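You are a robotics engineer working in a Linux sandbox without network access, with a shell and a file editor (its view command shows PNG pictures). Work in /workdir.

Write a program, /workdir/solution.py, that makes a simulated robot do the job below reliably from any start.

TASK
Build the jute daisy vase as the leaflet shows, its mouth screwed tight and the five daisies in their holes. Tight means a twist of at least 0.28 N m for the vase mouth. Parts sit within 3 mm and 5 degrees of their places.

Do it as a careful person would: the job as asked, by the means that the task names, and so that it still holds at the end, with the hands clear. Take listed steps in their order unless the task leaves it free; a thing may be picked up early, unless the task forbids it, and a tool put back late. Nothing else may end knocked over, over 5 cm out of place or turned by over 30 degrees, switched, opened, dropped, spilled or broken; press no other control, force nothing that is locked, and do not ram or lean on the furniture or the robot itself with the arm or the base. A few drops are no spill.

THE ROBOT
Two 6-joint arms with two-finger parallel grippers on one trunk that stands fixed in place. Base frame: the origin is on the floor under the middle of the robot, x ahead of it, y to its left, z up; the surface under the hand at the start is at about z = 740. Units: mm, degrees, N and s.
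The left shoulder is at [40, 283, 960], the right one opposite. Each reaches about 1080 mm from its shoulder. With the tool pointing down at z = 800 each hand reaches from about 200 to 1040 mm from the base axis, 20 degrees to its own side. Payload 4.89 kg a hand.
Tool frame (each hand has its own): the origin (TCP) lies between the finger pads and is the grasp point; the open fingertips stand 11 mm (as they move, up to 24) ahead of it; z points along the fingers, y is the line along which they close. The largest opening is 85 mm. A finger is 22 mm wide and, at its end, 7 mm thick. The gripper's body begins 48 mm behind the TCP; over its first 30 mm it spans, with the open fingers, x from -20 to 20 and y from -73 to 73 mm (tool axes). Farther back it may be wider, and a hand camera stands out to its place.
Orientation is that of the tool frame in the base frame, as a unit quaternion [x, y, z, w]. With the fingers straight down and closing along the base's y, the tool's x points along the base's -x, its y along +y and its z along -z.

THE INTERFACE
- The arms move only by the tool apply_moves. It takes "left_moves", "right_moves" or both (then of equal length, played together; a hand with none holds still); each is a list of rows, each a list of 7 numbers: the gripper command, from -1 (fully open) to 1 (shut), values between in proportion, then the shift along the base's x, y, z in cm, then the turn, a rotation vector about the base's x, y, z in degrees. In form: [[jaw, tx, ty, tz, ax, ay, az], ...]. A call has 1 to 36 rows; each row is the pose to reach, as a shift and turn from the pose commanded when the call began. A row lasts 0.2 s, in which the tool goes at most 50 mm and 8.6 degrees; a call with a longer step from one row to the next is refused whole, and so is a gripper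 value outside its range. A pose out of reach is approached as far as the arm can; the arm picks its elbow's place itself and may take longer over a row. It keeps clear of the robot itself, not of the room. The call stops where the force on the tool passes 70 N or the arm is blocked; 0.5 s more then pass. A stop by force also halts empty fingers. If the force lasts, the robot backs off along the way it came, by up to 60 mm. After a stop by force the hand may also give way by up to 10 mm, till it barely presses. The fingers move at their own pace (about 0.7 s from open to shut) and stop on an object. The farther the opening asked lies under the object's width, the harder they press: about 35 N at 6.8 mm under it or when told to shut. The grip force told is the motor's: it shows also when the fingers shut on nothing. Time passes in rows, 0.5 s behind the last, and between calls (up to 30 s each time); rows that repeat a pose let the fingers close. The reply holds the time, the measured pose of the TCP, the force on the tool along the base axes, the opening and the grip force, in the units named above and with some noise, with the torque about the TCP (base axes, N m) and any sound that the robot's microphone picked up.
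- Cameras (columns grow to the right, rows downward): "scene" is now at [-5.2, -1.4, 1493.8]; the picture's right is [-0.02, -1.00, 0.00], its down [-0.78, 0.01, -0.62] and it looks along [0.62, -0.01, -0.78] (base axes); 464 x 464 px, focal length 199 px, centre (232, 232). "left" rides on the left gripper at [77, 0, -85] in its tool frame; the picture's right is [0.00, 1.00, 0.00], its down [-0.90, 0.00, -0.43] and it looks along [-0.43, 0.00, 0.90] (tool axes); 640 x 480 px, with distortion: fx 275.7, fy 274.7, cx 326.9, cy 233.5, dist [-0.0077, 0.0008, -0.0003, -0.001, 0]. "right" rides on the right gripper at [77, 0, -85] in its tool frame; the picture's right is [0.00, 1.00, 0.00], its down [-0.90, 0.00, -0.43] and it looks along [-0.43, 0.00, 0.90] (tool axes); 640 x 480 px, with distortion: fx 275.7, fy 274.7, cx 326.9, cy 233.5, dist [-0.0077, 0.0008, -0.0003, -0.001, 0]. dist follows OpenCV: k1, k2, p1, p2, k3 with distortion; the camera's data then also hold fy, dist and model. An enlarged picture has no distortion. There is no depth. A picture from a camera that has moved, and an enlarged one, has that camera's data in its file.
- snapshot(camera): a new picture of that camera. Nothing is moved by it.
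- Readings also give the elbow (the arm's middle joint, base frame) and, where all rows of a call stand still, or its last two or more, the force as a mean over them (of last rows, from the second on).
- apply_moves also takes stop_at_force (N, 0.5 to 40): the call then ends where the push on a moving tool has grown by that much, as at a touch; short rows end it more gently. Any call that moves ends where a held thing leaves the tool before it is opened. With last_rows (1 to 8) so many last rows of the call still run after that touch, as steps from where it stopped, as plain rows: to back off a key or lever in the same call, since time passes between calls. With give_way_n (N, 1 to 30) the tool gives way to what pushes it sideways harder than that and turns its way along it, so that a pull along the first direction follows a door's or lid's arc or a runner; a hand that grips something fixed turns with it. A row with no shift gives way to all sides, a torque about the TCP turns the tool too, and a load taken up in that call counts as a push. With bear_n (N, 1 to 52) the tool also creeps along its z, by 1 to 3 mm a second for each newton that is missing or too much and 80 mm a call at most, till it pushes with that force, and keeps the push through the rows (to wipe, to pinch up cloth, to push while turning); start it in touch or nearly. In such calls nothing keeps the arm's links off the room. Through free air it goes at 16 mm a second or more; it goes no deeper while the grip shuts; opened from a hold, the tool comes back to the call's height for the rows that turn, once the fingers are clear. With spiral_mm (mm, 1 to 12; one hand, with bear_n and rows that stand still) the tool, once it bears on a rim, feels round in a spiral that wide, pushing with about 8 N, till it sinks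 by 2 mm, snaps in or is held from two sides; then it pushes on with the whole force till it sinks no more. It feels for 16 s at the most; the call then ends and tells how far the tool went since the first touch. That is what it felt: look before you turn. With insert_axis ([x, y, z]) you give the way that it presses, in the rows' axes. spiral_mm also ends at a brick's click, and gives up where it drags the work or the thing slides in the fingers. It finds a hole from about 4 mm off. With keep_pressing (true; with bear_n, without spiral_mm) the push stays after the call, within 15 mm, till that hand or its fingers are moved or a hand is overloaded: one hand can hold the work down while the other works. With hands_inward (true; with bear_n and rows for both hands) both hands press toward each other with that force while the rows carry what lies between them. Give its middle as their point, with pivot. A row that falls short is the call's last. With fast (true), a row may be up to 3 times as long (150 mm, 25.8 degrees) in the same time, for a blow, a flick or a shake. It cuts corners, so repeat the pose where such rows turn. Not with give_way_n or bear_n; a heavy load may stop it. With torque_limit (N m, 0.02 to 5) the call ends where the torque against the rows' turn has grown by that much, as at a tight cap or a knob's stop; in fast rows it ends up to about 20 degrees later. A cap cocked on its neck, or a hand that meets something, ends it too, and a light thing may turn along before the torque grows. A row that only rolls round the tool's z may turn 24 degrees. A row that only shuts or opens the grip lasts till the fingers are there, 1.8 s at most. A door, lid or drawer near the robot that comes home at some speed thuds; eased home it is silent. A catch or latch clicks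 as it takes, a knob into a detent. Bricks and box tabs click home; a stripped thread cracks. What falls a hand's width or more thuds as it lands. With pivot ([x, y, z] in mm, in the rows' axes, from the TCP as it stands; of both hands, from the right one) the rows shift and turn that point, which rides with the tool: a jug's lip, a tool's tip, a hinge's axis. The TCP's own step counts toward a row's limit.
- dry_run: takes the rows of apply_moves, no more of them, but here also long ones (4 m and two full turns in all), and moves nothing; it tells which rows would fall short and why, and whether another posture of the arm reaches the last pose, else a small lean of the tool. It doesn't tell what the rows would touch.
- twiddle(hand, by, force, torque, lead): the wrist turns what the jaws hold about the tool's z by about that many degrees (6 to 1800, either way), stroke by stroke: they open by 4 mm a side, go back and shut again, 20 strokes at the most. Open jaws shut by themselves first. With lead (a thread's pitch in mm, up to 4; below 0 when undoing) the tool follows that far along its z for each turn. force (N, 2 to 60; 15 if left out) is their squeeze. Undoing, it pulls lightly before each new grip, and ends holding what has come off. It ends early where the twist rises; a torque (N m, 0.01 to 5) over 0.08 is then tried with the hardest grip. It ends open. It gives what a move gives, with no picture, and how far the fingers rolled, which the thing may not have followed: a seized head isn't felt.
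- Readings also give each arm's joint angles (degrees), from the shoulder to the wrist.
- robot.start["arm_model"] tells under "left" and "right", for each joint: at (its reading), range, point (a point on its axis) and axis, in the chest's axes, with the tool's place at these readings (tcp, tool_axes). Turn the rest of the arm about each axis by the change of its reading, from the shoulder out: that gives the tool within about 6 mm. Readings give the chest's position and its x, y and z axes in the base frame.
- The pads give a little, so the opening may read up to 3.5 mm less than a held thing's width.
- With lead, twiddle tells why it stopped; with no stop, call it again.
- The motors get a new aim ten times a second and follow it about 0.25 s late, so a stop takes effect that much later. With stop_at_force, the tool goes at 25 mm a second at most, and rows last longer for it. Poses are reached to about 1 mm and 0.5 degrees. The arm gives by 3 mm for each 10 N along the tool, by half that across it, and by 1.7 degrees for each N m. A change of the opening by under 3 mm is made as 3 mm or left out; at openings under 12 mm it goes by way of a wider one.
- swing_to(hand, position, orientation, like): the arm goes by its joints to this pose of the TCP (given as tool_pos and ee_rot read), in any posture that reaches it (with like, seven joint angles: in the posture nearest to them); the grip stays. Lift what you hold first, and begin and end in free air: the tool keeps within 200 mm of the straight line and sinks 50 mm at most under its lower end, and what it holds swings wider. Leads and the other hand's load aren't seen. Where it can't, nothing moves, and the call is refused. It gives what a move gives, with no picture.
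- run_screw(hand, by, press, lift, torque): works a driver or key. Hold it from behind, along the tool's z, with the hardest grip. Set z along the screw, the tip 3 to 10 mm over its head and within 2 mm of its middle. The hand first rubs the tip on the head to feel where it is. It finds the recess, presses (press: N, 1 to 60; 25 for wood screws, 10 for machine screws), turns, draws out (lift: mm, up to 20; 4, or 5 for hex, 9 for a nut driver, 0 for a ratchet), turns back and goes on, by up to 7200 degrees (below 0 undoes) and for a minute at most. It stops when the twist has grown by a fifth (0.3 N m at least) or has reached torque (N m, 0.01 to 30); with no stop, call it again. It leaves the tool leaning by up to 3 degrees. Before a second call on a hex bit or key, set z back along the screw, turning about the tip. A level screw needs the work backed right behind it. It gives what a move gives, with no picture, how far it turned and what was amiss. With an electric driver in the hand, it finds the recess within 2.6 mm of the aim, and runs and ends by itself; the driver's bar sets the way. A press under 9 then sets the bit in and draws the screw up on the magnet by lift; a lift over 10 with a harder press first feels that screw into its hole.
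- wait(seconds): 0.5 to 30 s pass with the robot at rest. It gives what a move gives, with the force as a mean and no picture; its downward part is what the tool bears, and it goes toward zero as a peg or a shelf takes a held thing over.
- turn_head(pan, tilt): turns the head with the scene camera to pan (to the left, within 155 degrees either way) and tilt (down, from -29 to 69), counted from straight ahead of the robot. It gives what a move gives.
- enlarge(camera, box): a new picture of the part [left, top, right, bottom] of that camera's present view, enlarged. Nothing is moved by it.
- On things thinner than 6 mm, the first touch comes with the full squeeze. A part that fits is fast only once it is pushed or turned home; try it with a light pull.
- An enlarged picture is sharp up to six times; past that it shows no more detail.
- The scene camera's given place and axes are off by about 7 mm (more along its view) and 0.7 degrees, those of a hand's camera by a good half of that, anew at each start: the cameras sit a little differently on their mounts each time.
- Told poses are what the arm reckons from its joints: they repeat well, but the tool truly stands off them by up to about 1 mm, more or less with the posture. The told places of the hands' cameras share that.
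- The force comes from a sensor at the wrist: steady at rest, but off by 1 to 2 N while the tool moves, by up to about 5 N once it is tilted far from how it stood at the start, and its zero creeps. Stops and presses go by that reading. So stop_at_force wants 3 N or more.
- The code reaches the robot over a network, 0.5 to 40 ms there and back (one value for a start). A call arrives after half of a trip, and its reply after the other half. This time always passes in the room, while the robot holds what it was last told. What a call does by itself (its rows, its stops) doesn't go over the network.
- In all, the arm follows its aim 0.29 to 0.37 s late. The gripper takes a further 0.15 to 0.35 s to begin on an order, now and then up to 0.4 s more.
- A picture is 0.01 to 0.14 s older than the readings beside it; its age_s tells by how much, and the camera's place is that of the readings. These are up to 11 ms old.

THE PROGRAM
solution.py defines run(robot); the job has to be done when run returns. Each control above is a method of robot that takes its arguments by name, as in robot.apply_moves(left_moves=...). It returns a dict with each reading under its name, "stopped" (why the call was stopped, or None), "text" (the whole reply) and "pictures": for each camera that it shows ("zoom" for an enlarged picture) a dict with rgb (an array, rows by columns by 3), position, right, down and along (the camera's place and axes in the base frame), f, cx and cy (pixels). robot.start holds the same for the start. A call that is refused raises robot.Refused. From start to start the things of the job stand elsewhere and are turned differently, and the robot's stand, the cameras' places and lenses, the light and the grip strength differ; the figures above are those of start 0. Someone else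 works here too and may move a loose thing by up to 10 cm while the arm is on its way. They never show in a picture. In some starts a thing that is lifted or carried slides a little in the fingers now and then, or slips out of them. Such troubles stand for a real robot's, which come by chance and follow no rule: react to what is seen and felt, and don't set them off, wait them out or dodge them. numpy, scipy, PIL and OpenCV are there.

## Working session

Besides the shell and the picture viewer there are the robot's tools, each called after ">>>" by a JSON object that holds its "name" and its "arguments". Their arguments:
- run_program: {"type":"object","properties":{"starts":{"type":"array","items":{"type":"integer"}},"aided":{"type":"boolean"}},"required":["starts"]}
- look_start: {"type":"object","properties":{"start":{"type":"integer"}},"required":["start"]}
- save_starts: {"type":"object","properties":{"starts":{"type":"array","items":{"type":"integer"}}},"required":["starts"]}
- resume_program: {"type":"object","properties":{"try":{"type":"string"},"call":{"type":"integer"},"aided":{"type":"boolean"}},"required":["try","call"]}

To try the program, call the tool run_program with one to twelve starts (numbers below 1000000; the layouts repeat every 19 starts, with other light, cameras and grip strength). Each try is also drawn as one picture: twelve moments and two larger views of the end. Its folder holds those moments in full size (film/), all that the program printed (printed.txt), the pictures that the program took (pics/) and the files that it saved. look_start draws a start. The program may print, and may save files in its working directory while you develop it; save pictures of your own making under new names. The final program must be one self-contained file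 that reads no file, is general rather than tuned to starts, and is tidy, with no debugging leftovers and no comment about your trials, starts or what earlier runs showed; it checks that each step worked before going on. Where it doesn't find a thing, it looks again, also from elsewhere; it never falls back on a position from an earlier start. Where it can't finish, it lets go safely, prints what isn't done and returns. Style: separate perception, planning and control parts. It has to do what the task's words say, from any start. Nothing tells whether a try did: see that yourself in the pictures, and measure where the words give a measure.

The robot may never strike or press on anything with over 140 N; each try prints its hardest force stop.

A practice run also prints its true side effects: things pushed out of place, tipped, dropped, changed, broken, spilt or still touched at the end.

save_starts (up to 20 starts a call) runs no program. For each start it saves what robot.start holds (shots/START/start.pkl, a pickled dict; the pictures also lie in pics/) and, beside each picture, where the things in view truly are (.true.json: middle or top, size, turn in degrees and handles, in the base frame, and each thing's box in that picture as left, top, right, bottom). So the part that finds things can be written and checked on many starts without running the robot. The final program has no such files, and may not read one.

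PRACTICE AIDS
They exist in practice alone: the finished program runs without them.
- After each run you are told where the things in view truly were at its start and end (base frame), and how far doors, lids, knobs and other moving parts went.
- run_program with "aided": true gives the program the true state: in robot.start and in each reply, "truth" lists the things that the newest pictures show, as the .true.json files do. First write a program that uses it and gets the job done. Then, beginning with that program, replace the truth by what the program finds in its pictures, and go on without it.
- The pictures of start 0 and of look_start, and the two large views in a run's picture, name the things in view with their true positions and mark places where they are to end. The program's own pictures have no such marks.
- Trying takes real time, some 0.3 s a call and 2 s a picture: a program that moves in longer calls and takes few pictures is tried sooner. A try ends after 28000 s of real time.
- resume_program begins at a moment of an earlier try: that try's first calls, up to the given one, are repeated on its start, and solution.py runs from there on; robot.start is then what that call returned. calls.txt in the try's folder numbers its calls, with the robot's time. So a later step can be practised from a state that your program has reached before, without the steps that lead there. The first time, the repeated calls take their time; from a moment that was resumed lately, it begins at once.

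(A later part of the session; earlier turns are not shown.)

```bash
cd /workdir && grep -n "def \|^class " src/*.py | head -400
```

```text
src/20_geometry.py:8:def unit(v):
src/20_geometry.py:13:def norm(v):
src/20_geometry.py:17:def angle_between(a, b):
src/20_geometry.py:21:def signed_angle(a, b, axis):
src/20_geometry.py:25:def heading(degrees):
src/20_geometry.py:29:def turn(axis, degrees):
src/20_geometry.py:33:def turn_onto(a, b):
src/20_geometry.py:39:def rotation_vector(rot):
src/20_geometry.py:43:def turn_between(a, b):
src/20_geometry.py:48:def frame(z, x=None):
src/20_geometry.py:56:def at_height(point, z):
src/20_geometry.py:60:class Pose:
src/20_geometry.py:63:    def __init__(self, pos=(0, 0, 0), rot=np.eye(3)):
src/20_geometry.py:66:    def __call__(self, points):
src/20_geometry.py:69:    def __matmul__(self, other):
src/20_geometry.py:72:    def local(self, points):
src/20_geometry.py:75:    def inverse(self):
src/20_geometry.py:78:    def shifted(self, by):
src/20_geometry.py:81:    def turned(self, rot, about):
src/20_geometry.py:85:    def axis(self):
src/20_geometry.py:89:def small_pose(v):
src/22_kit.py:2:class Cylinder:
src/22_kit.py:11:    def distance(self, p):
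src/22_kit.py:15:    def surface(self, spacing=6.0):
src/22_kit.py:22:class Box:
src/22_kit.py:27:    def distance(self, p):
src/22_kit.py:30:    def surface(self, spacing=np.inf):
src/22_kit.py:37:def corner_distance(beyond):
src/22_kit.py:50:class Kind:
src/22_kit.py:59:    def radius(self):
src/22_kit.py:63:    def soft(self):
src/22_kit.py:68:    def pinch(self):
src/22_kit.py:73:    def top(self):
src/22_kit.py:77:    def bottom(self):
src/22_kit.py:81:def ring(name, diameter, tint):
src/22_kit.py:85:def daisy(name, diameter, length, tint):
src/22_kit.py:120:class Part:
src/22_kit.py:125:    def distance(self, points):
src/22_kit.py:129:    def hulls(self, grow=0.0):
src/22_kit.py:134:class Step:
src/22_kit.py:141:def daisy_step(kind, *holes):
src/22_kit.py:154:def tip_ahead(gap):
src/22_kit.py:159:def finger_boxes(gap):
src/24_world.py:2:class World:
src/24_world.py:12:    def steps_left(self):
src/24_world.py:18:    def base_of(self, step):
src/24_world.py:21:    def vase_top(self):
src/24_world.py:24:    def grounded(self, points):
src/24_world.py:29:    def flowers(self):
src/24_world.py:34:    def reserved(self, kind, seat):
src/24_world.py:43:    def leaflet_face(self):
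src/24_world.py:46:    def fixture_hulls(self):
src/24_world.py:50:    def fixture_distances(self, points):
src/24_world.py:59:    def distances(self, points, without=()):
src/24_world.py:67:    def distance(self, points, without=()):
src/30_views.py:10:class Camera:
src/30_views.py:16:    def tint(self, rgb, like=None, ceiling=248):
src/30_views.py:25:class View:
src/30_views.py:28:    def __init__(self, picture, camera):
src/30_views.py:38:    def seen_from(self, pose):
src/30_views.py:44:    def project(self, points):
src/30_views.py:48:    def ray(self, pixels):
src/30_views.py:52:    def pixel_size(self, point):
src/30_views.py:55:    def hide(self, points):
src/30_views.py:61:    def hide_hand(self, tool, gap):
src/30_views.py:65:    def read(self, image, pixels):
src/30_views.py:73:    def sample(self, image, points):
src/30_views.py:76:    def sees(self, points):
src/30_views.py:80:def per_picture(make):
src/30_views.py:82:    def kept(view, *args):
src/30_views.py:90:def plane_grid(centre, reach, step):
src/30_views.py:95:def seen_mean(views, images, points, least=1):
src/30_views.py:102:def matched_pixels(views, grid):
src/30_views.py:133:def calibrate(views, grid):
src/30_views.py:140:    def misses(v):
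src/32_edges.py:11:def edge(points, along, outward, change):
src/32_edges.py:17:def placed_edges(pose, edges):
src/32_edges.py:21:def line_edge(start, end, outward, change, count=10):
src/32_edges.py:25:def circle_edge(cylinder, z, change=EITHER):
src/32_edges.py:33:def side_edges(cylinder, eye, change):
src/32_edges.py:44:def outline_of(kind, eye):
src/32_edges.py:66:def find_edges(view, edges, reach):
src/32_edges.py:91:def fit_pose(views, outline, start, spread, reaches, axes=None):
src/32_edges.py:127:def fit_part(views, kind, start, spread, reaches, axes=None, above=-np.inf, squash=np.eye(3)):
src/32_edges.py:129:    def outline(eye):
src/32_edges.py:136:def refine_by_fingers(camera, views):
src/34_fixtures.py:5:def blueness(view):
src/34_fixtures.py:10:def ramp(image, low, high):
src/34_fixtures.py:14:def best_match(views, images, around, reach, yaws, patches, step):
src/34_fixtures.py:31:def board_outline(eye):
src/34_fixtures.py:38:def bluer_than_wood(view, table):
src/34_fixtures.py:45:def find_board(views, around, reach, yaws):
src/34_fixtures.py:53:def fit_board(views, start):
src/34_fixtures.py:57:def measure_blue(camera, views, board):
src/34_fixtures.py:63:def find_leaflet(views, board):
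src/36_parts.py:9:def best_of(parts, default=None):
src/36_parts.py:13:def tint_miss(views, part):
src/36_parts.py:26:def peaks(scores, apart, least):
src/36_parts.py:31:def round_spots(views, world, centre, reach):
src/36_parts.py:53:def resting_poses(world, kind, spot):
src/36_parts.py:68:def turned_over(kind, pose):
src/36_parts.py:73:def spun_onto_holes(views, pose):
src/36_parts.py:85:def fit_round(views, kind, start):
src/36_parts.py:97:def showing(views, point, most=4):
src/36_parts.py:102:def round_candidates(views, world, kinds, centre, reach):
src/36_parts.py:114:def edge_field(view):
src/36_parts.py:122:def rim_match(views, kind, centres, axis):
src/36_parts.py:138:def toppled_candidates(views, world, kind, centre, reach):
src/36_parts.py:166:def likeness(view, wanted=None):
src/36_parts.py:175:def thin_greens(view, width):
src/36_parts.py:182:def stem_lines(views, world, centre, reach):
src/36_parts.py:216:def daisy_match(views, kind, heads, ups):
src/36_parts.py:237:def settle_daisy(views, kind, start, spread=4.0):
src/36_parts.py:249:def sunk_in(kind, depth):
src/36_parts.py:255:def fit_daisy(views, kind, start, sunk=0.0, spread=4.0):
src/36_parts.py:266:def daisy_candidates(views, world, kinds, centre, reach):
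src/36_parts.py:284:def choose(candidates, wanted):
src/36_parts.py:296:def without(views, hulls):
src/36_parts.py:304:def find_parts(views, world, wanted, centre, reach, lost):
src/38_close.py:8:def refit(views, part):
src/38_close.py:17:def fit_closely(views, kind, start):
src/38_close.py:24:def is_there(view, part):
src/38_close.py:29:def fit_base(view, base):
src/38_close.py:35:def block_offset(view, block):
src/38_close.py:42:def squash_matrix(kind, pose, tool, gap):
src/38_close.py:48:def fit_held(views, held, tool, gap):
src/38_close.py:62:def stem_match(view, kind, heads, ups):
src/38_close.py:68:    def green(points, unseen):
src/38_close.py:76:def fit_held_daisy(views, held, tool, gap, slide, swing):
src/38_close.py:97:def fit_planted(views, kind, seat, others):
src/38_close.py:101:    def fit_from(start):
src/38_close.py:102:        def outline(eye):
src/38_close.py:114:def fit_built(views, kind, seat):
src/38_close.py:126:def sits_in(seen, seat, above=0.0, doubt=0.0):
src/38_close.py:136:def fit_caught(views, world, kind):
src/38_close.py:149:def align_scene_camera(view, board, shown):
src/38_close.py:155:    def fit_from(pose):
src/50_motion.py:13:def shoulder(side):
src/50_motion.py:17:class Posture:
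src/50_motion.py:20:    def __init__(self, side, poses):
src/50_motion.py:44:def hand_points(gap):
src/50_motion.py:51:def clearances(world, posture, gap, without=(), load=None):
src/50_motion.py:53:    def placed(points):
src/50_motion.py:64:def room(world, side, poses, gap, without=(), load=None):
src/50_motion.py:70:def glide(side, start, goal, shift=ROW_SHIFT):
src/50_motion.py:74:    def between(count):
src/50_motion.py:86:def rest_of(side, poses, now):
src/50_motion.py:92:def home(side):
src/50_motion.py:97:def exits(side, pose):
src/50_motion.py:104:def way_out(pose, height, rise, shift):
src/50_motion.py:109:def route(world, side, start, goal, gap, load=None):
src/50_motion.py:117:    def is_free(a, b, growth):
src/50_motion.py:126:    def detour(option):
src/50_motion.py:141:def roomier_poses(world, side, pose, gap, load):
src/50_motion.py:153:def find_way(world, side, start, goal, gap, load):
src/50_motion.py:155:    def stopovers():
src/50_motion.py:168:def can_get_to(world, side, pose, gap):
src/50_motion.py:172:def nearest_free(world, side, pose, gap, margin=20.0):
src/50_motion.py:180:def camera_pose(place, target, yaw):
src/50_motion.py:187:def survey_poses(side, centre):
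src/50_motion.py:195:def look_poses(world, side, tool, target, gap):
src/52_grasps.py:10:class Grasp:
src/52_grasps.py:20:class Plan:
src/52_grasps.py:25:def grip_ways(kind, any_way):
src/52_grasps.py:42:def slant_cost(kind, slant, any_way):
src/52_grasps.py:54:def grasps(world, side, part, any_way, near=None):
src/52_grasps.py:93:def free_seat(world, step):
src/52_grasps.py:103:def final_seat(world, step):
src/52_grasps.py:108:def hover_shift(world, kind, seat, tool):
src/52_grasps.py:116:def widest_pass(world, seat):
src/52_grasps.py:123:def lowest_stand(world, side, tool, gap):
src/52_grasps.py:130:def seat_spin(world, side, held, seat, roll, margin):
src/52_grasps.py:156:def free_spots(world, kind):
src/52_grasps.py:171:def rest_tilts(kind, handy):
src/52_grasps.py:179:def laid(kind, spot, axis):
src/52_grasps.py:185:def rest_poses(world, side, held, width, handy):
src/52_grasps.py:203:def first_distinct(options, count):
src/52_grasps.py:211:def plan_move(world, step, part, sides, near=None):
src/60_control.py:9:class Trouble(Exception):
src/60_control.py:13:class Unfinished(Exception):
src/60_control.py:17:def zoom_box(camera, focal, centre, size, points):
src/60_control.py:27:class Head:
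src/60_control.py:28:    def __init__(self, robot):
src/60_control.py:34:    def look(self, points):
src/60_control.py:40:class Arm:
src/60_control.py:41:    def __init__(self, robot, side):
src/60_control.py:50:    def read(self, reply):
src/60_control.py:51:        def value(key):
src/60_control.py:60:    def roll(self):
src/60_control.py:63:    def send(self, poses, **options):
src/60_control.py:73:    def still(self, count):
src/60_control.py:76:    def play(self, poses, **options):
src/60_control.py:93:    def move(self, goal, shift=ROW_SHIFT):
src/60_control.py:97:    def feel(self, goal, force):
src/60_control.py:101:    def creep(self, goal, force):
src/60_control.py:107:    def probe(self, goal):
src/60_control.py:119:    def feel_round(self, force, width):
src/60_control.py:123:    def set_gap(self, gap):
src/60_control.py:131:    def grips(self):
src/60_control.py:134:    def grip(self, width, under):
src/60_control.py:139:    def release(self, spare):
src/60_control.py:145:    def look(self, points=None):
src/60_control.py:154:    def screwed(self, degrees):
src/60_control.py:157:    def screw(self, degrees, pace, torque):
src/60_control.py:162:    def wind_up(self, torque):
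src/70_job.py:11:class Job:
src/70_job.py:12:    def __init__(self, robot):
src/70_job.py:25:    def travel(self, arm, goal):
src/70_job.py:33:    def park(self, arm):
src/70_job.py:41:    def use(self, side):
src/70_job.py:46:    def back_off(self, arm):
src/70_job.py:61:    def sweep(self, shift=(0, 0)):
src/70_job.py:74:    def take_stock(self):
src/70_job.py:102:    def list_parts(self, views, shift=(0, 0), lost=None):
src/70_job.py:111:    def search(self, kind, glimpsed=()):
src/70_job.py:123:    def look_from_two_sides(self, arm, part, tool):
src/70_job.py:136:    def look_at_vase(self, arm, part):
src/70_job.py:151:    def choose_move(self, step):
src/70_job.py:169:    def pick(self, arm, part, grasp):
src/70_job.py:187:    def set_down(self, arm, tool=None):
src/70_job.py:196:    def put_down(self, arm):
src/70_job.py:210:    def see_held_daisy(self, arm, slide, swing):
src/70_job.py:214:    def measure(self, arm, base):
src/70_job.py:233:    def line_up(self, arm, step):
src/70_job.py:256:    def slide_down(self, arm, seat):
src/70_job.py:276:    def set_on(self, arm, seat):
src/70_job.py:289:    def plant(self, arm, seat):
src/70_job.py:303:    def insert(self, arm, step):
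src/70_job.py:312:    def tighten(self, arm, rise):
src/70_job.py:334:    def see_seated(self, views, kind, seat):
src/70_job.py:342:    def count_in(self, seen, seat):
src/70_job.py:348:    def finish(self, arm, step, rise=THREAD_LENGTH):
src/70_job.py:362:    def advance(self, step):
src/70_job.py:389:    def inspect(self, step):
src/70_job.py:413:    def let_go(self, arm):
src/70_job.py:418:    def recover(self, step):
src/70_job.py:432:    def build(self):
src/70_job.py:450:    def leave(self):
src/70_job.py:464:def run(robot):
```

```bash
cd /workdir && cat src/70_job.py
```

```text
# ======================================================================================
# The job
# ======================================================================================

TIGHT = 0.28            # N m, as the task asks
TIGHTEN_TO = 0.7        # the mouth rubs on the rings before it is home, so the twist is taken well past that
SWEEP_SHIFTS = ((0, 0), (-200, 0), (60, 40), (-30, 260), (-220, 260))
PASSES = 16             # at building a part in or at setting things right, for each part


class Job:
    def __init__(self, robot):
        self.troubles = (Trouble, robot.Refused, ValueError)    # the last: pictures that give a fit nothing to go on
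        self.arms = {side: Arm(robot, side) for side in (LEFT, RIGHT)}
        self.head = Head(robot)
        self.world = None
        self.side = LEFT    # of the arm that was last at work
        self.ready = False  # whether the fixtures are found and the cameras calibrated
        self.stale = False  # whether the loose parts may have moved since they were listed
        self.tried = None   # the grasp that was last planned
        self.astray = False  # whether a part was taken up and has not been accounted for since

    # ---- getting about ----

    def travel(self, arm, goal):
        gap = arm.gap if arm.held else max(arm.gap, arm.asked_gap)
        rows = find_way(self.world, arm.side, arm.pose, goal, gap, arm.held)
        if rows is None:
            raise Trouble("there is no free way")
        if arm.play(rows):
            raise Trouble("the arm was stopped on its way")

    def park(self, arm):
        if norm(arm.pose.pos - home(arm.side).pos) < 20:
            return
        if self.world is None:
            arm.move(home(arm.side))
        else:
            self.travel(arm, home(arm.side))

    def use(self, side):
        self.park(self.arms[-side])
        self.side = side
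        return self.arms[side]

    def back_off(self, arm):
        """Draws an empty hand back along its fingers, then any hand up till it and its load are clear."""
        if arm.held is None:
            back = arm.pose @ Pose(-APPROACH * Z)
            now, then = clearances(self.world, Posture(arm.side, [arm.pose, back]), arm.gap).min(1)
            if then > min(now, 0):
                arm.move(back, 20.0)
        options = [arm.pose.shifted(lift * Z) for lift in range(0, 181, 10)]
        gap = arm.gap if arm.held else MAX_GAP
        free = clearances(self.world, Posture(arm.side, options), gap, load=arm.held).min(1) > 12
        if not free[0]:
            arm.move(options[np.argmax(free) if free.any() else 5], 20.0)

    # ---- looking round ----

    def sweep(self, shift=(0, 0)):
        """Pictures of the table from both hands; the pattern may be shifted ahead and outward."""
        views = []
        for side in (self.side, -self.side):
            arm = self.use(side)
            arm.asked_gap = MAX_GAP
            for pose in survey_poses(side, self.world.board([shift[0], side * shift[1], 0])):
                pose = nearest_free(self.world, side, pose, MAX_GAP)
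                if pose is not None:
                    self.travel(arm, pose)
                    views.append(arm.look())
        return views

    def take_stock(self):
        """Finds the board, the post, the leaflet and the parts, and calibrates the cameras on the way."""
        for arm in self.arms.values():
            self.park(arm)
        table = Box((450, -520, TABLE_Z), (950, 520, TABLE_Z)).surface()
        for points in (table, table * [1.2, 2, 1]):
            overview = self.head.look(points)
            rough = find_board([overview], (700, 0), (320, 400), range(-30, 31, 5))
            if rough is not None:
                break
        else:
            raise Unfinished("the board is not in sight")
        self.world = World(rough, Part(POST, rough.shifted(POST_HEIGHT * Z)))
        views = self.sweep()
        calibrate(views, rough(plane_grid([30, 0, 6], (230, 480), 0.8)))
        for arm in self.arms.values():
            refine_by_fingers(arm.camera, [view for view in views if view.camera is arm.camera])
        for view in views:
            view.pose = view.told @ view.camera.correction
        yaw = signed_angle(X, rough.rot[:, 0], Z)
        board = fit_board(views, find_board(views, rough.pos, (50, 50), yaw + np.arange(-6, 7, 2)) or rough)
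        align_scene_camera(overview, board, rough)
        for camera in (self.head.camera, *(arm.camera for arm in self.arms.values())):
            measure_blue(camera, [view for view in (overview, *views) if view.camera is camera], board)
        post = fit_part(views, POST, board.shifted(POST_HEIGHT * Z), [2, 2, 0, 0, 0, 0], (4, 3, 2, 1))
        self.world, self.ready, self.stale = World(board, post), True, False
        self.list_parts(views)

    def list_parts(self, views, shift=(0, 0), lost=None):
        """Adds what a sweep shows to what is known of the loose parts."""
        world = self.world
        world.leaflet = world.leaflet or find_leaflet(views, world.board)
        wanted = [step.kind for step in world.steps_left()]
        centre, reach = world.board([shift[0] - 25, 0, 0]), (245, 500 + shift[1])
        found = find_parts(views, replace(world, loose=[]), wanted, centre, reach, lost)
        world.loose = choose(found + world.loose, wanted)

    def search(self, kind, glimpsed=()):
        """Looks over the table again, and farther out till all parts of this kind show. Tells whether they do."""
        for part in self.world.loose:
            part.score = FAINT
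        self.world.loose += glimpsed
        wanted = sum(step.kind is kind for step in self.world.steps_left())
        for shift in SWEEP_SHIFTS:
            self.list_parts(self.sweep(shift), shift, kind)
            if sum(part.kind is kind and part.score > SURE for part in self.world.loose) >= wanted:
                return True
        return False

    def look_from_two_sides(self, arm, part, tool):
        """Two pictures of a part, from near a tool pose."""
        kind = part.kind
        arm.asked_gap = MAX_GAP
        poses = look_poses(self.world, arm.side, tool, part.pose((kind.top + kind.bottom) / 2 * Z), MAX_GAP)
        if poses is None:
            raise Trouble("there is no room to look at it")
        views = []
        for pose in sorted(poses, key=lambda p: norm(p.pos - arm.pose.pos)):
            self.travel(arm, pose)
            views.append(arm.look(np.vstack(part.hulls(30))))
        return views

    def look_at_vase(self, arm, part):
        """Pictures of a part on or over the vase, from the hand and from the head.

        Once the block is in, both are set right by it.
        """
        blocks = [other for other in self.world.built if other.kind is BLOCK]
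        points = np.vstack([hull for other in (part, *blocks) for hull in other.hulls(10 if blocks else 20)])
        views = [arm.look(points), self.head.look(points)]
        views[1].hide_hand(arm.pose, arm.gap)
        for block, (view, bare) in product(blocks, zip(views, without(views, part.hulls(1.5) + self.world.flowers()))):
            view.pose = view.pose.shifted(-block_offset(bare, block))
        return views

    # ---- picking up and putting down ----

    def choose_move(self, step):
        """The part to take next and how: one of the step's kind, or else one that lies in its way."""
        world, sides = self.world, [self.side, -self.side]
        if not any(part.kind is step.kind for part in world.loose):
            self.search(step.kind)
        wanted = [part for part in world.loose if part.kind is step.kind]
        if not wanted:
            raise Unfinished(f"no {step.kind.name} is to be found")
        plans = [(part, plan) for part in wanted for plan in [plan_move(world, step, part, sides)] if plan]
        if plans:
            return min(plans, key=lambda pair: pair[1].grasp.cost + 10 * (not pair[1].builds))
        points = np.vstack(wanted[0].hulls())
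        for part in sorted(world.loose, key=lambda other: other.distance(points).min())[1:3]:
            if part.distance(points).min() < 60 and (plan := plan_move(world, None, part, sides)):
                return part, plan
        world.failed.clear()
        raise Trouble("there is no room to grasp it")

    def pick(self, arm, part, grasp):
        arm.set_gap(grasp.opening)
        self.travel(arm, grasp.tool @ Pose(-APPROACH * Z))
        if not is_there(arm.look(np.vstack(part.hulls(20))), part):
            self.world.loose.remove(part)
            raise Trouble("it has been moved")
        touched = arm.feel(grasp.tool, 7.0)
        if touched and norm(arm.pose.pos - grasp.tool.pos) > 2.5:
            raise Trouble("the fingers met something on their way")
        if not arm.grip(grasp.width, part.kind.pinch):
            arm.set_gap(grasp.opening)
            raise Trouble("the fingers did not close on it")
        arm.held = Part(part.kind, arm.pose.inverse() @ part.pose)
        self.world.loose.remove(part)
        self.astray = True
        arm.move(arm.pose.shifted(30 * Z), 10.0)
        self.back_off(arm)

    def set_down(self, arm, tool=None):
        """Lowers the held part to a tool pose, or else onto what lies under it, and lets it go."""
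        arm.feel(tool or Pose(at_height(arm.pose.pos, TABLE_Z), arm.pose.rot), 4.0)
        part = Part(arm.held.kind, arm.pose @ arm.held.pose, SURE)
        arm.release(10)
        self.world.loose.append(part)
        self.astray = False
        self.back_off(arm)

    def put_down(self, arm):
        """Lays the held part on a free spot, if there is a way to one."""
        world, held = self.world, arm.held
        for goal in (goal for handy in (True, False) for goal in rest_poses(world, arm.side, held, arm.gap, handy)):
            tool = goal @ held.pose.inverse()
            if find_way(world, arm.side, arm.pose, tool.shifted(25 * Z), arm.gap, held):
                self.travel(arm, tool.shifted(25 * Z))
                self.set_down(arm, tool)
                return
        self.set_down(arm)
        raise Trouble("there was no way to a free spot")

    # ---- building in ----

    def see_held_daisy(self, arm, slide, swing):
        views = self.look_at_vase(arm, Part(arm.held.kind, arm.pose @ arm.held.pose))
        return fit_held_daisy(without(views, self.world.flowers()), arm.held, arm.pose, arm.gap, slide, swing)

    def measure(self, arm, base):
        """Sees how the held part sits in the fingers, against the thing that it goes on.

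        Returns how far the part's lower end was from where it was thought to be.
        """
        held = arm.held
        expected = Part(held.kind, arm.pose @ held.pose)
        if held.kind.shape == "daisy":
            seen = self.see_held_daisy(arm, 12, 42)
        else:
            view = arm.look(np.vstack([*expected.hulls(8), base.hulls(6)[0]]))
            found = fit_base(without([view], expected.hulls(1.5))[0], base)
            base.pose = found.pose if found.score > 0.3 else base.pose
            seen = fit_held([view], held, arm.pose, arm.gap)
        if seen.score < SURE:
            raise Trouble("it can't be made out in the fingers")
        held.pose = arm.pose.inverse() @ seen.pose
        return norm(seen.pose(held.kind.bottom * Z) - expected.pose(held.kind.bottom * Z))

    def line_up(self, arm, step):
        """Brings the held part just over its way in. Returns its seat."""
        world, held, base = self.world, arm.held, self.world.base_of(step)
        for _ in range(3):
            seat = seat_spin(world, arm.side, held, free_seat(world, step), arm.roll, -0.5)
            if seat is None:
                raise Trouble("it sits askew in the fingers")
            place, tool = base.pose.inverse() @ seat, seat @ held.pose.inverse()
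            self.travel(arm, tool.shifted(hover_shift(world, held.kind, seat, tool)))
            if self.measure(arm, base) < 5:
                break
        entry = base.pose @ place.shifted((base.kind.top + 5 - place.pos[2] - held.kind.bottom) * Z)
        tool = entry @ held.pose.inverse()
        arm.move(Pose(at_height(tool.pos, arm.pose.pos[2]), tool.rot), 15.0)
        if held.kind is not TALL:   # its way down leads between the other heads, which would hide its stem
            arm.feel(tool, 5.0)
        if held.kind in (SHORT, MIDDLING):
            seen = self.see_held_daisy(arm, 3, 3)
            if seen.score > SURE:
                held.pose = arm.pose.inverse() @ seen.pose
                arm.move(entry @ held.pose.inverse())
        return base.pose @ place

    def slide_down(self, arm, seat):
        """Takes a ring down the post as far as the hand can follow. Tells whether it went on.

        The grip flattens the ring, and the post's cone makes it round again.
        """
        ring, tool = arm.held.kind, seat @ arm.held.pose.inverse()
        entered = tool.shifted((self.world.post.pose.pos[2] - 9 - seat.pos[2] - ring.bottom) * Z)
        if arm.creep(entered, 15.0):
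            arm.feel_round(12, 3)
            if arm.pose.pos[2] > entered.pos[2] + 1:
                return False
        low = tool.pos[2] + lowest_stand(self.world, arm.side, tool, 2 * ring.radius + 8)
        for _ in range(3):
            arm.feel(Pose(at_height(arm.aim, low), tool.rot), 20.0)
            if arm.pose.pos[2] < low + 4:
                break
            arm.feel_round(12, 2)
        arm.release(8)
        return True

    def set_on(self, arm, seat):
        """Sets the mouth or the block into its seat. Tells whether it got there."""
        tool = seat @ arm.held.pose.inverse()
        arm.creep(arm.pose.shifted(-4 * Z), 6.0)
        for _ in range(2):
            arm.feel(tool.shifted(-2.5 * Z), 6.0)
            if arm.pose.pos[2] < tool.pos[2] + 1.5:
                arm.release(10)
                return True
            arm.feel_round(8, 3)
            tool = Pose(at_height(arm.pose.pos, tool.pos[2]), tool.rot)
        return False

    def plant(self, arm, seat):
        """Lowers a daisy's stem into its hole. Tells whether it met the hole's bottom."""
        kind, tool = arm.held.kind, seat @ arm.held.pose.inverse()
        if kind is TALL and not arm.probe(tool.shifted(widest_pass(self.world, seat) + (HOLE_DEPTH + 8) * Z)):
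            return False
        entered = arm.probe(tool.shifted((HOLE_DEPTH - 5) * Z))
        if not entered or not arm.feel(entered.shifted(-HOLE_DEPTH * Z), 4.0) or arm.pose.pos[2] > tool.pos[2] + 6:
            return False
        arm.release(12 if kind is TALL else 7)
        if kind is TALL:    # it leans too far if it settles in a corner of its hole, so the pads centre it once more
            for spare in (1, 12):
                arm.set_gap(2 * kind.radius + spare)
        return True

    def insert(self, arm, step):
        seat_it = {"ring": self.slide_down, "daisy": self.plant}.get(step.kind.shape, self.set_on)
        for _ in range(3):
            if seat_it(arm, self.line_up(arm, step)):
                return
            arm.move(arm.pose.shifted(8 * Z), 4.0)
            self.back_off(arm)
        raise Trouble("it does not go in")

    def tighten(self, arm, rise):
        """Screws the mouth down stroke by stroke from so far up its thread, till it bears the twist."""
        cup, post = MOUTH.bodies[0], self.world.post.pose
        width = 2 * cup.radius
        grip = post(((cup.low + cup.high) / 2 - TIP_DEPTHS["mouth"][0] + tip_ahead(width)) * Z)
        left, borne = rise / THREAD_PITCH * 360, 0.0
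        arm.asked_gap = width + 10
        while borne < TIGHTEN_TO and left > -500:
            level = Pose(grip + max(left, 0) / 360 * THREAD_PITCH * Z, turn_onto(arm.pose.axis, -Z) @ arm.pose.rot)
            arm.move(level @ Pose(rot=turn(Z, -arm.roll - STROKE_END)), 20.0)
            if not arm.grip(width, MOUTH.pinch):
                arm.release(20)
                raise Trouble("the fingers did not close on it")
            stroke = min(left - 50, 2 * STROKE_END)
            if stroke < 5 or arm.screw(stroke, 20.0, TIGHT) or stroke < 2 * STROKE_END:
                borne = max(borne, arm.wind_up(TIGHTEN_TO))
            left -= max(arm.roll + STROKE_END, 60)
            arm.release(10)
        if borne < TIGHT + 0.05:
            raise Trouble("it does not get tight")
        print(f"The mouth is tight: it bore {borne:.2f} N m.")

    def see_seated(self, views, kind, seat):
        if kind.shape == "daisy":
            return fit_planted(views, kind, seat, self.world.built)
        if kind.shape == "ring":
            post = Cylinder(kind.top + 9, self.world.post.pose.pos[2] - seat.pos[2], 14.5)
            views = without(views, [seat(post.surface())])
        return fit_built(views, kind, seat)

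    def count_in(self, seen, seat):
        pos = at_height(seen.pose.pos, seat.pos[2])
        axis = seen.pose.axis if seen.kind.shape == "daisy" else Z
        self.world.built.append(Part(seen.kind, Pose(pos, frame(axis, seen.pose.rot[:, 0]))))
        self.astray, self.world.failed = False, []

    def finish(self, arm, step, rise=THREAD_LENGTH):
        """Screws the part down if it is the mouth, draws the hand clear, and checks that the part sits right."""
        seat = final_seat(self.world, step)
        with self.world.reserved(step.kind, seat) as part:
            if step.kind is MOUTH:
                self.tighten(arm, rise)
            self.back_off(arm)
            seen = self.see_seated(self.look_at_vase(arm, part), step.kind, seat)
        if not sits_in(seen, seat):
            raise Trouble("it does not sit in its place")
        self.count_in(seen, seat)

    # ---- the order of the work ----

    def advance(self, step):
        """Takes one part and builds it in, or moves it to a better spot."""
        world = self.world
        part, plan = self.choose_move(step)
        arm, self.tried = self.use(plan.grasp.side), plan.grasp
        seen = refit(without(self.look_from_two_sides(arm, part, plan.grasp.tool), world.flowers()), part)
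        if seen.score < SURE:
            world.loose.remove(part)
            raise Trouble("it is not where it was")
        part.pose = seen.pose
        if seen.kind is not part.kind:
            for other in world.loose:
                other.kind = part.kind if other.kind is seen.kind else other.kind
            part.kind = seen.kind
            return
        plan = plan_move(world, step if part.kind is step.kind else None, part, [arm.side], plan.grasp.tool)
        if plan is None:
            world.failed.append(self.tried)
            return
        self.tried = plan.grasp
        self.pick(arm, part, plan.grasp)
        if plan.builds:
            self.insert(arm, step)
            self.finish(arm, step)
        else:
            self.put_down(arm)

    def inspect(self, step):
        """Looks for a part that has got away: in its seat first, then on the vase and on the table.

        If it shows only faintly in its seat, it counts as being there when it is nowhere else.
        """
        world, kind, arm = self.world, step.kind, self.arms[self.side]
        seat, above = final_seat(world, step), THREAD_LENGTH * (kind is MOUTH)
        with world.reserved(kind, seat) as part:
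            self.back_off(arm)
            views = self.look_from_two_sides(arm, part, Pose(seat.pos, DOWN))[:1] + self.look_at_vase(arm, part)
            seen = self.see_seated(views, kind, seat)
            if not sits_in(seen, seat, above):
                caught = fit_caught(views, replace(world, unsure=[]), kind)
                found = self.search(kind, [caught] if caught.score > SURE else [])
                if found or not sits_in(seen, seat, above, doubt=0.15):
                    self.astray = False
                    return
            if kind is MOUTH:
                self.travel(self.use(arm.side), Pose(seat.pos + 70 * Z, DOWN))
        if kind is MOUTH:
            self.finish(arm, step, seen.pose.pos[2] - seat.pos[2])
        else:
            self.count_in(seen, seat)

    def let_go(self, arm):
        self.back_off(arm)
        if arm.held is not None:
            self.put_down(arm)

    def recover(self, step):
        """After trouble: frees the hand and finds out where the parts are."""
        arm = self.arms[self.side]
        if self.tried is not None:
            self.world.failed.append(self.tried)
            self.tried = None
        if arm.held is not None or not self.astray:
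            self.let_go(arm)
        if self.astray:
            self.inspect(step)
        else:
            self.search(step.kind)
        self.stale = False

    def build(self):
        passes = Counter()
        while not self.ready or self.world.steps_left():
            step = self.world.steps_left()[0] if self.ready else STEPS[0]
            passes[step.kind] += 1
            if passes[step.kind] > PASSES * STEPS.count(step):
                raise Unfinished(f"the {step.kind.name} could not be built in")
            try:
                if not self.ready:
                    self.take_stock()
                elif self.stale:
                    self.recover(step)
                else:
                    self.advance(step)
            except self.troubles as trouble:
                print(f"{step.kind.name}: {trouble}; looking again.")
                self.stale = True

    def leave(self):
        """Ends with both hands empty and clear of the work."""
        arm = self.arms[self.side]
        with suppress(*self.troubles):
            if self.world and (self.stale or arm.held is not None):
                self.let_go(arm)
        with suppress(*self.troubles):
            if arm.held is not None:
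                self.set_down(arm)
        for arm in self.arms.values():
            with suppress(*self.troubles):
                self.park(arm)


def run(robot):
    job = Job(robot)
    try:
        job.build()
        print("The vase is built.")
    except Unfinished as reason:
        left = ", ".join(step.kind.name for step in (job.world.steps_left() if job.world else STEPS))
        print(f"Stopped, as {reason}. Not built in: {left}.")
    job.leave()
```

```bash
cd /workdir && cat src/50_motion.py src/60_control.py
```

```text
# ======================================================================================
# Planning: the arm's reach, clearances and routes
# ======================================================================================

LEFT, RIGHT = 1, -1
DOWN = frame(-Z, -X)
UPPER_ARM, FOREARM, WRIST_OFFSET, WRIST_LINK, TOOL_LENGTH = 425.0, 392.2, 133.9, 99.7, 242.0
ROLL_LIMIT = 171.0
ROW_SHIFT, ROW_TURN = 45.0, 8.0
WIDE_BERTH = 18.0


def shoulder(side):
    return np.array([60.0, 420.0 * side, 960.0])


class Posture:
    """How an arm stands, elbow up, for each of some tool poses."""

    def __init__(self, side, poses):
        self.pos, self.rot = np.array([p.pos for p in poses]), np.array([p.rot for p in poses])
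        axis = self.rot[:, :, 2]
        wrist = self.pos - TOOL_LENGTH * axis
        dx, dy, _ = (wrist - shoulder(side)).T
        yaw = np.arctan2(dy, dx) + np.arcsin(side * WRIST_OFFSET / np.maximum(np.hypot(dx, dy), WRIST_OFFSET))
        forward = np.column_stack([np.cos(yaw), np.sin(yaw), 0 * yaw])
        sideways = np.cross(Z, forward)
        self.link = unit(np.cross(axis, sideways) + 1e-9)
        self.roll = np.degrees(np.arctan2(np.sum(np.cross(self.rot[:, :, 0], self.link) * axis, 1),
                                          -np.sum(self.rot[:, :, 0] * self.link, 1)))
        joint = wrist - WRIST_LINK * self.link
        out, up = np.sum((joint - shoulder(side)) * forward, 1), joint[:, 2] - shoulder(side)[2]
        self.stretch = np.hypot(out, up)
        self.reachable = ((out > 150) & (self.stretch < UPPER_ARM + FOREARM - 8) & (np.abs(self.roll) < ROLL_LIMIT)
                          & (np.abs(np.sum(axis * sideways, 1)) < 0.95))
        cosine = (FOREARM ** 2 + self.stretch ** 2 - UPPER_ARM ** 2) / (2 * FOREARM * self.stretch)
        slope = (np.arctan2(up, out) - np.arccos(np.clip(cosine, -1, 1)))[:, None]
        to_elbow, outer = -np.cos(slope) * forward - np.sin(slope) * Z, joint + 127 * side * sideways
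        self.knuckles = np.stack([wrist + 55 * axis, wrist, wrist - 25 * axis, joint, (joint + outer) / 2, outer,
                                  outer + 90 * to_elbow, outer + 180 * to_elbow], 1)


@lru_cache(maxsize=16)
def hand_points(gap):
    """Points on the fingers and on the rest of the hand, in the tool frame."""
    fingers = [box.surface(7.5 if k < 4 else 13) for k, box in enumerate(finger_boxes(gap))]
    palm = plane_grid(HAND_BOXES[0].high[2] * Z, (10, 10), 10).reshape(-1, 3)
    return np.vstack(fingers), np.vstack([palm, *(box.surface(20) for box in HAND_BOXES)])


def clearances(world, posture, gap, without=(), load=None):
    """For each pose, a row with its distances from the things around."""
    def placed(points):
        return points @ posture.rot.transpose(0, 2, 1) + posture.pos[:, None]

    fingers, body = hand_points(round(gap))
    rows = [world.distances(placed(fingers), without).min(2), world.distances(placed(body), without).min(2) - 2,
            world.distances(posture.knuckles, without).min(2) - 65]
    if load is not None:
        rows.append(world.distances(placed(np.vstack(load.hulls())), without).min(2))
    return np.vstack(rows).T


def room(world, side, poses, gap, without=(), load=None):
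    """The least clearance of each pose; far below zero if the arm can't reach it."""
    posture = Posture(side, poses)
    return np.where(posture.reachable, clearances(world, posture, gap, without, load).min(1), -999.0)


def glide(side, start, goal, shift=ROW_SHIFT):
    """Rows along a straight line, turning the way that keeps the last joint within its range."""
    rolls = Posture(side, [start, goal]).roll

    def between(count):
        shares = np.arange(1, count + 1) / count
        poses = [Pose(start.pos + t * (goal.pos - start.pos), frame(start.axis + t * (goal.axis - start.axis)))
                 for t in shares]
        spins = rolls[0] + shares * (rolls[1] - rolls[0]) - Posture(side, poses).roll
        return [pose @ Pose(rot=turn(Z, spin)) for pose, spin in zip(poses, spins)]

    rough = [start] + between(10)
    angle = 10 * max(turn_between(a.rot, b.rot) for a, b in zip(rough, rough[1:]))
    return between(int(max(norm(goal.pos - start.pos) / shift, angle / ROW_TURN)) + 1)


def rest_of(side, poses, now):
    """The rows that are left of a way on which the tool has halted."""
    nearest = np.argmin([norm(pose.pos - now.pos) + 5 * turn_between(pose.rot, now.rot) for pose in poses])
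    return glide(side, now, poses[nearest], 20.0) + poses[nearest + 1:]


def home(side):
    """Where a hand waits, out of the other's way."""
    return Pose([440, 530 * side, 1050], DOWN)


def exits(side, pose):
    """Ways to leave a pose, as a first rise and then a level shift toward the arm's shoulder or side."""
    inward = unit(at_height(shoulder(side) - pose.pos, 0))
    shifts = (0 * inward, 60 * inward, 130 * inward, 220 * inward, 110 * side * Y, 90 * inward + 150 * side * Y)
    return list(product((40, 0), shifts))


def way_out(pose, height, rise, shift):
    return [pose, Pose(at_height(pose.pos, min(pose.pos[2] + rise, height)), pose.rot),
            Pose(at_height(pose.pos, height) + shift, pose.rot)]


def route(world, side, start, goal, gap, load=None):
    """Rows that take the tool clear of everything to the goal, or None.

    The clearance asked for grows with the distance from either end.
    """
    margins = room(world, side, [start, goal], gap, load=load) - 1.5
    checked = {}

    def is_free(a, b, growth):
        key = (a.pos.tobytes(), b.pos.tobytes(), a.rot.tobytes(), b.rot.tobytes())
        if key not in checked:
            rows = glide(side, a, b, 12.0)
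            checked[key] = (room(world, side, rows, gap, load=load),
                            norm(np.array([row.pos for row in rows])[:, None] - [start.pos, goal.pos]))
        free, away = checked[key]
        return np.all(free > np.clip((margins + growth * away).min(1), -20, WIDE_BERTH))

    def detour(option):
        lift, *ends = option
        return 2 * lift + sum(norm(shift) + 3 * (40 - rise) for rise, shift in ends)

    ways = [[start, goal]]
    for lift, out, back in sorted(product((0, 35, 70, 110, 160), exits(side, start), exits(side, goal)), key=detour):
        height = max(start.pos[2], goal.pos[2]) + lift
        ways.append(way_out(start, height, *out) + way_out(goal, height, *back)[::-1])
    for growth, way in product((0.25, 0), ways):
        legs = [(a, b) for a, b in zip(way, way[1:]) if np.any(a.pos != b.pos) or np.any(a.rot != b.rot)]
        if all(is_free(a, b, growth) for a, b in sorted(legs, key=lambda leg: np.any(leg[0].rot != leg[1].rot))):
            return [pose for a, b in legs for pose in (*glide(side, a, b), b)] or [goal]
    return None


def roomier_poses(world, side, pose, gap, load):
    """A few poses with more room, to which the tool can go straight from a tight spot."""
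    least = min(room(world, side, [pose], gap, load=load)[0], WIDE_BERTH) - 1.5
    ends = []
    for way in filter(any, product((-1, 0, 1), repeat=3)):
        line = [pose.shifted(length * unit(way)) for length in range(12, 150, 12)]
        free = room(world, side, line, gap, load=load)
        free *= np.minimum.accumulate(free) > least
        ends.append((free.max(), line[np.argmax(free)]))
    return [end for free, end in sorted(ends, key=lambda entry: -entry[0])[:3] if free > 0]


def find_way(world, side, start, goal, gap, load):
    """A route to the goal; if need be, one by way of a roomier place or of the hand's home."""
    def stopovers():
        yield []
        for pose in roomier_poses(world, side, start, gap, load):
            yield [pose]
        yield [home(side)]

    for stops in stopovers():
        legs = [route(world, side, a, b, gap, load) for a, b in zip([start, *stops], [*stops, goal])]
        if all(legs):
            return sum(legs, [])
    return None


def can_get_to(world, side, pose, gap):
    return route(world, side, home(side), pose, gap) is not None


def nearest_free(world, side, pose, gap, margin=20.0):
    """The pose itself or one shifted up, back or toward the arm's own side, that has room."""
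    shifts = sorted(product((0, -40, -80, -130), (0, 40 * side, 80 * side, 130 * side), (0, 30, 60, 100)), key=norm)
    options = [pose.shifted(np.array(shift, float)) for shift in shifts]
    free = np.nonzero(room(world, side, options, gap) > margin)[0]
    return options[free[0]] if len(free) else None


def camera_pose(place, target, yaw):
    """The tool pose that has the camera at a place, with the target in the part of its picture that is free."""
    rot = turn(Z, yaw) @ DOWN
    rot = turn_onto(rot @ turn(Y, -7) @ Z, target - place) @ rot
    return Pose(place - rot @ MOUNT.pos, rot)


def survey_poses(side, centre):
    """Four views over one half of the board, from all its sides."""
    views = (((10, 400), (0, 300), -90), ((-130, 310), (-25, 290), 0),
             ((-130, 70), (-25, 100), 0), ((10, 90), (0, 170), 90))
    return [camera_pose(centre + [place[0], side * place[1], 320], centre + [aim[0], side * aim[1], 0], side * yaw)
            for place, aim, yaw in views]


def look_poses(world, side, tool, target, gap):
    """Two poses near a tool pose, from which the camera sees the target from different sides."""
    options, costs = [], []
    for upright, back, ahead, aside in product((0, 0.5, 1), (115, 160), (0, 45, -35), (-55, 0, 55)):
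        rot = turn_onto(tool.axis, unit(tool.axis - upright * (tool.axis + Z))) @ tool.rot
        options.append(Pose(target - rot @ [ahead, aside, back], rot))
        costs.append(12 * abs(upright - 0.5) + 0.3 * (back - 115) + 0.3 * abs(ahead))
    eyes = np.array([option(MOUNT.pos) for option in options])
    sight = target + unit(eyes - target)[:, None] * np.linspace(35, 190, 16)[:, None]
    costs = np.array(costs) + 60 * (world.distance(sight).min(1) < 14) + 999 * (room(world, side, options, gap) < 15)
    costs += 0.5 * np.maximum(Posture(side, options).stretch - 770, 0)
    worth = 4 * np.minimum(angle_between((eyes - target)[:, None], eyes - target), 28) - costs - costs[:, None]
    for _ in range(6):
        pair = np.unravel_index(np.argmax(worth), worth.shape)
        if worth[pair] < -500:
            break
        barred = [k for k in pair if not can_get_to(world, side, options[k], gap)]
        if not barred:
            return [options[k] for k in pair]
        worth[barred] = worth[:, barred] = -999
    return None


# ======================================================================================
# Control: the arms and the cameras
# ======================================================================================

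STROKE_END = 162.0      # the wrist's roll, either way, while it screws
PROBE_SPOTS = ((0, 0), (2.2, 0), (-2.2, 0), (1.1, 1.9), (-1.1, -1.9), (-1.1, 1.9), (1.1, -1.9), (4.4, 0), (-4.4, 0))


class Trouble(Exception):
    """Something did not go as planned; the table has to be looked at again."""


class Unfinished(Exception):
    """The job can't be taken any further."""


def zoom_box(camera, focal, centre, size, points):
    """The part of a camera's picture that holds the points, at no more than sixfold enlargement."""
    local = camera.local(points)
    pixels = local[:, :2] / np.maximum(local[:, 2:], 20) * focal + centre
    low, high = np.clip([pixels.min(0) - 8, pixels.max(0) + 8], 0, size)
    half = size * np.clip(np.max((high - low) / size), 1 / 5.9, 1) / 2
    middle = np.clip((low + high) / 2, half, size - half)
    return [int(round(v)) for v in (*(middle - half), *(middle + half))]


class Head:
    def __init__(self, robot):
        self.robot, self.camera = robot, Camera("scene")
        robot.turn_head(pan=0.0, tilt=45.0)
        picture = robot.snapshot(camera="scene")["pictures"]["scene"]
        self.whole = View(picture, self.camera)

    def look(self, points):
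        whole, size = self.whole, np.array(self.whole.valid.shape[::-1])
        box = zoom_box(whole.told @ self.camera.correction, whole.f, whole.centre, size, points)
        return View(self.robot.enlarge(camera="scene", box=box)["pictures"]["zoom"], self.camera)


class Arm:
    def __init__(self, robot, side):
        self.robot, self.side = robot, side
        self.name = "left" if side == LEFT else "right"
        self.camera = Camera(self.name)
        self.asked_gap = MAX_GAP
        self.held = None        # the part in the fingers, in the tool frame
        self.read(robot.start)
        self.aim = self.pose.pos    # where the tool is reckoned to have been told to go

    def read(self, reply):
        def value(key):
            return np.array(reply[f"{self.name}_{key}"], float)

        self.pose = Pose(value("tool_pos"), Rotation.from_quat(value("ee_rot")).as_matrix())
        self.force, self.torque = value("ft_force"), value("ft_torque")
        self.gap, self.squeeze = float(value("finger_gap")), float(value("grasp_force"))
        return reply

    @property
    def roll(self):
        return Posture(self.side, [self.pose]).roll[0]

    def send(self, poses, **options):
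        """One call of rows. The reading scatters about the aim, so only a part of their difference is made up for."""
        jaw = float(np.clip(1 - 2 * self.asked_gap / MAX_GAP, -1, 1))
        rows = [[jaw, *((pose.pos - self.aim) / 10).tolist(), *rotation_vector(pose.rot @ self.pose.rot.T).tolist()]
                for pose in poses]
        stopped = self.read(self.robot.apply_moves(**{f"{self.name}_moves": rows}, **options))["stopped"]
        miss = self.pose.pos - poses[-1].pos
        self.aim = self.pose.pos - (0 if stopped or norm(miss) > 2 else 0.65 * miss)
        return stopped

    def still(self, count):
        return [Pose(self.aim, self.pose.rot)] * count

    def play(self, poses, **options):
        """Runs through the poses. Returns why it was stopped, or None."""
        alarms = 0
        while poses:
            stopped = self.send(poses[:36], **options)
            alarm = bool(stopped) and "left the tool" in stopped and alarms < 4
            if alarm and self.held is not None:
                self.send(self.still(3))
            if self.held is not None and not self.grips():
                self.held = None
                raise Trouble("it slipped out of the fingers")
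            if stopped and not alarm:
                return stopped
            alarms += alarm
            poses = rest_of(self.side, poses, self.pose) if alarm else poses[36:]
        return None

    def move(self, goal, shift=ROW_SHIFT):
        rows = glide(self.side, self.pose, goal, shift)
        return self.play(rows + rows[-1:])

    def feel(self, goal, force):
        """Goes slowly to the goal, and stops at a touch. Tells whether there was one."""
        return self.play(glide(self.side, self.pose, goal, 5.0), stop_at_force=force) is not None

    def creep(self, goal, force):
        """Like feel, but straight down onto the goal, and in short steps."""
        rise = max(self.pose.pos[2] - goal.pos[2], 0.1)
        heights = np.linspace(rise, 0, int(np.ceil(rise / 3)) + 1)[1:]
        return any(self.feel(goal.shifted(height * Z), force) for height in heights)

    def probe(self, goal):
        """Creeps down onto the goal, and after a touch tries round about it. Returns the pose that it reached."""
        level = frame(Z, np.cross(goal.rot[:, 1], Z))
        for spot in PROBE_SPOTS:
            aim = goal.shifted(level[:, :2] @ spot)
            if any(spot):
                above = self.pose.pos[2] + 3.5
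                self.play([Pose(at_height(pose.pos, above), goal.rot) for pose in (self.pose, self.pose, aim, aim)])
            if not self.creep(aim, 4.0):
                return aim
        return None

    def feel_round(self, force, width):
        """Presses the held part down lightly and moves it in a spiral till it finds its way in."""
        self.play(self.still(4), bear_n=force, spiral_mm=width, insert_axis=[0, 0, -1])

    def set_gap(self, gap):
        self.asked_gap = min(gap, MAX_GAP)
        for _ in range(5):
            before = self.gap
            stopped = self.send(self.still(2))
            if not stopped and (abs(self.gap - self.asked_gap) < 1 or abs(self.gap - before) < 0.5):
                return

    def grips(self):
        return self.squeeze > 0.7 and self.gap > 0.8

    def grip(self, width, under):
        """Shuts the fingers to so much under a width. Tells whether a thing of about that width is between them."""
        self.set_gap(max(width - under, 0))
        return self.grips() and width - under < self.gap < width + 4

    def release(self, spare):
        """Opens the fingers to so much more than the held part's width."""
        width = 2 * self.held.kind.radius if self.held is not None and self.gap > 13 else self.gap
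        self.held = None
        self.set_gap(max(width + spare, 13))

    def look(self, points=None):
        """A picture of the hand's camera, enlarged on the points or else on what the fingers leave free."""
        box = [70, 0, 582, 384]
        if points is not None:
            box = zoom_box(self.pose @ MOUNT @ self.camera.correction, HAND_FOCAL, HAND_CENTRE, HAND_SIZE, points)
        view = View(self.robot.enlarge(camera=self.name, box=box)["pictures"]["zoom"], self.camera)
        view.hide_hand(self.pose, self.gap)
        return view

    def screwed(self, degrees):
        return self.pose @ Pose(THREAD_PITCH * degrees / 360 * Z, turn(Z, degrees))

    def screw(self, degrees, pace, torque):
        """Turns clockwise along the thread, by pace a row. Tells whether the torque ended it."""
        angles = np.linspace(0, degrees, int(degrees / pace) + 2)[1:]
        return self.send([self.screwed(angle) for angle in (*angles, degrees)], torque_limit=torque) is not None

    def wind_up(self, torque):
        """Screws on slowly till the wrist bears a torque at rest, or can't roll on. Returns the most that it bore."""
        most = 0.0
        for _ in range(25):
            if most >= torque or self.roll > STROKE_END - 35:
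                break
            if self.screw(34, 1.0, torque):
                for _ in range(4):
                    self.send([self.screwed(0.75)] * 3)
                    most = max(most, abs(self.torque @ self.pose.axis))
                    if most >= torque:
                        break
        return most
```

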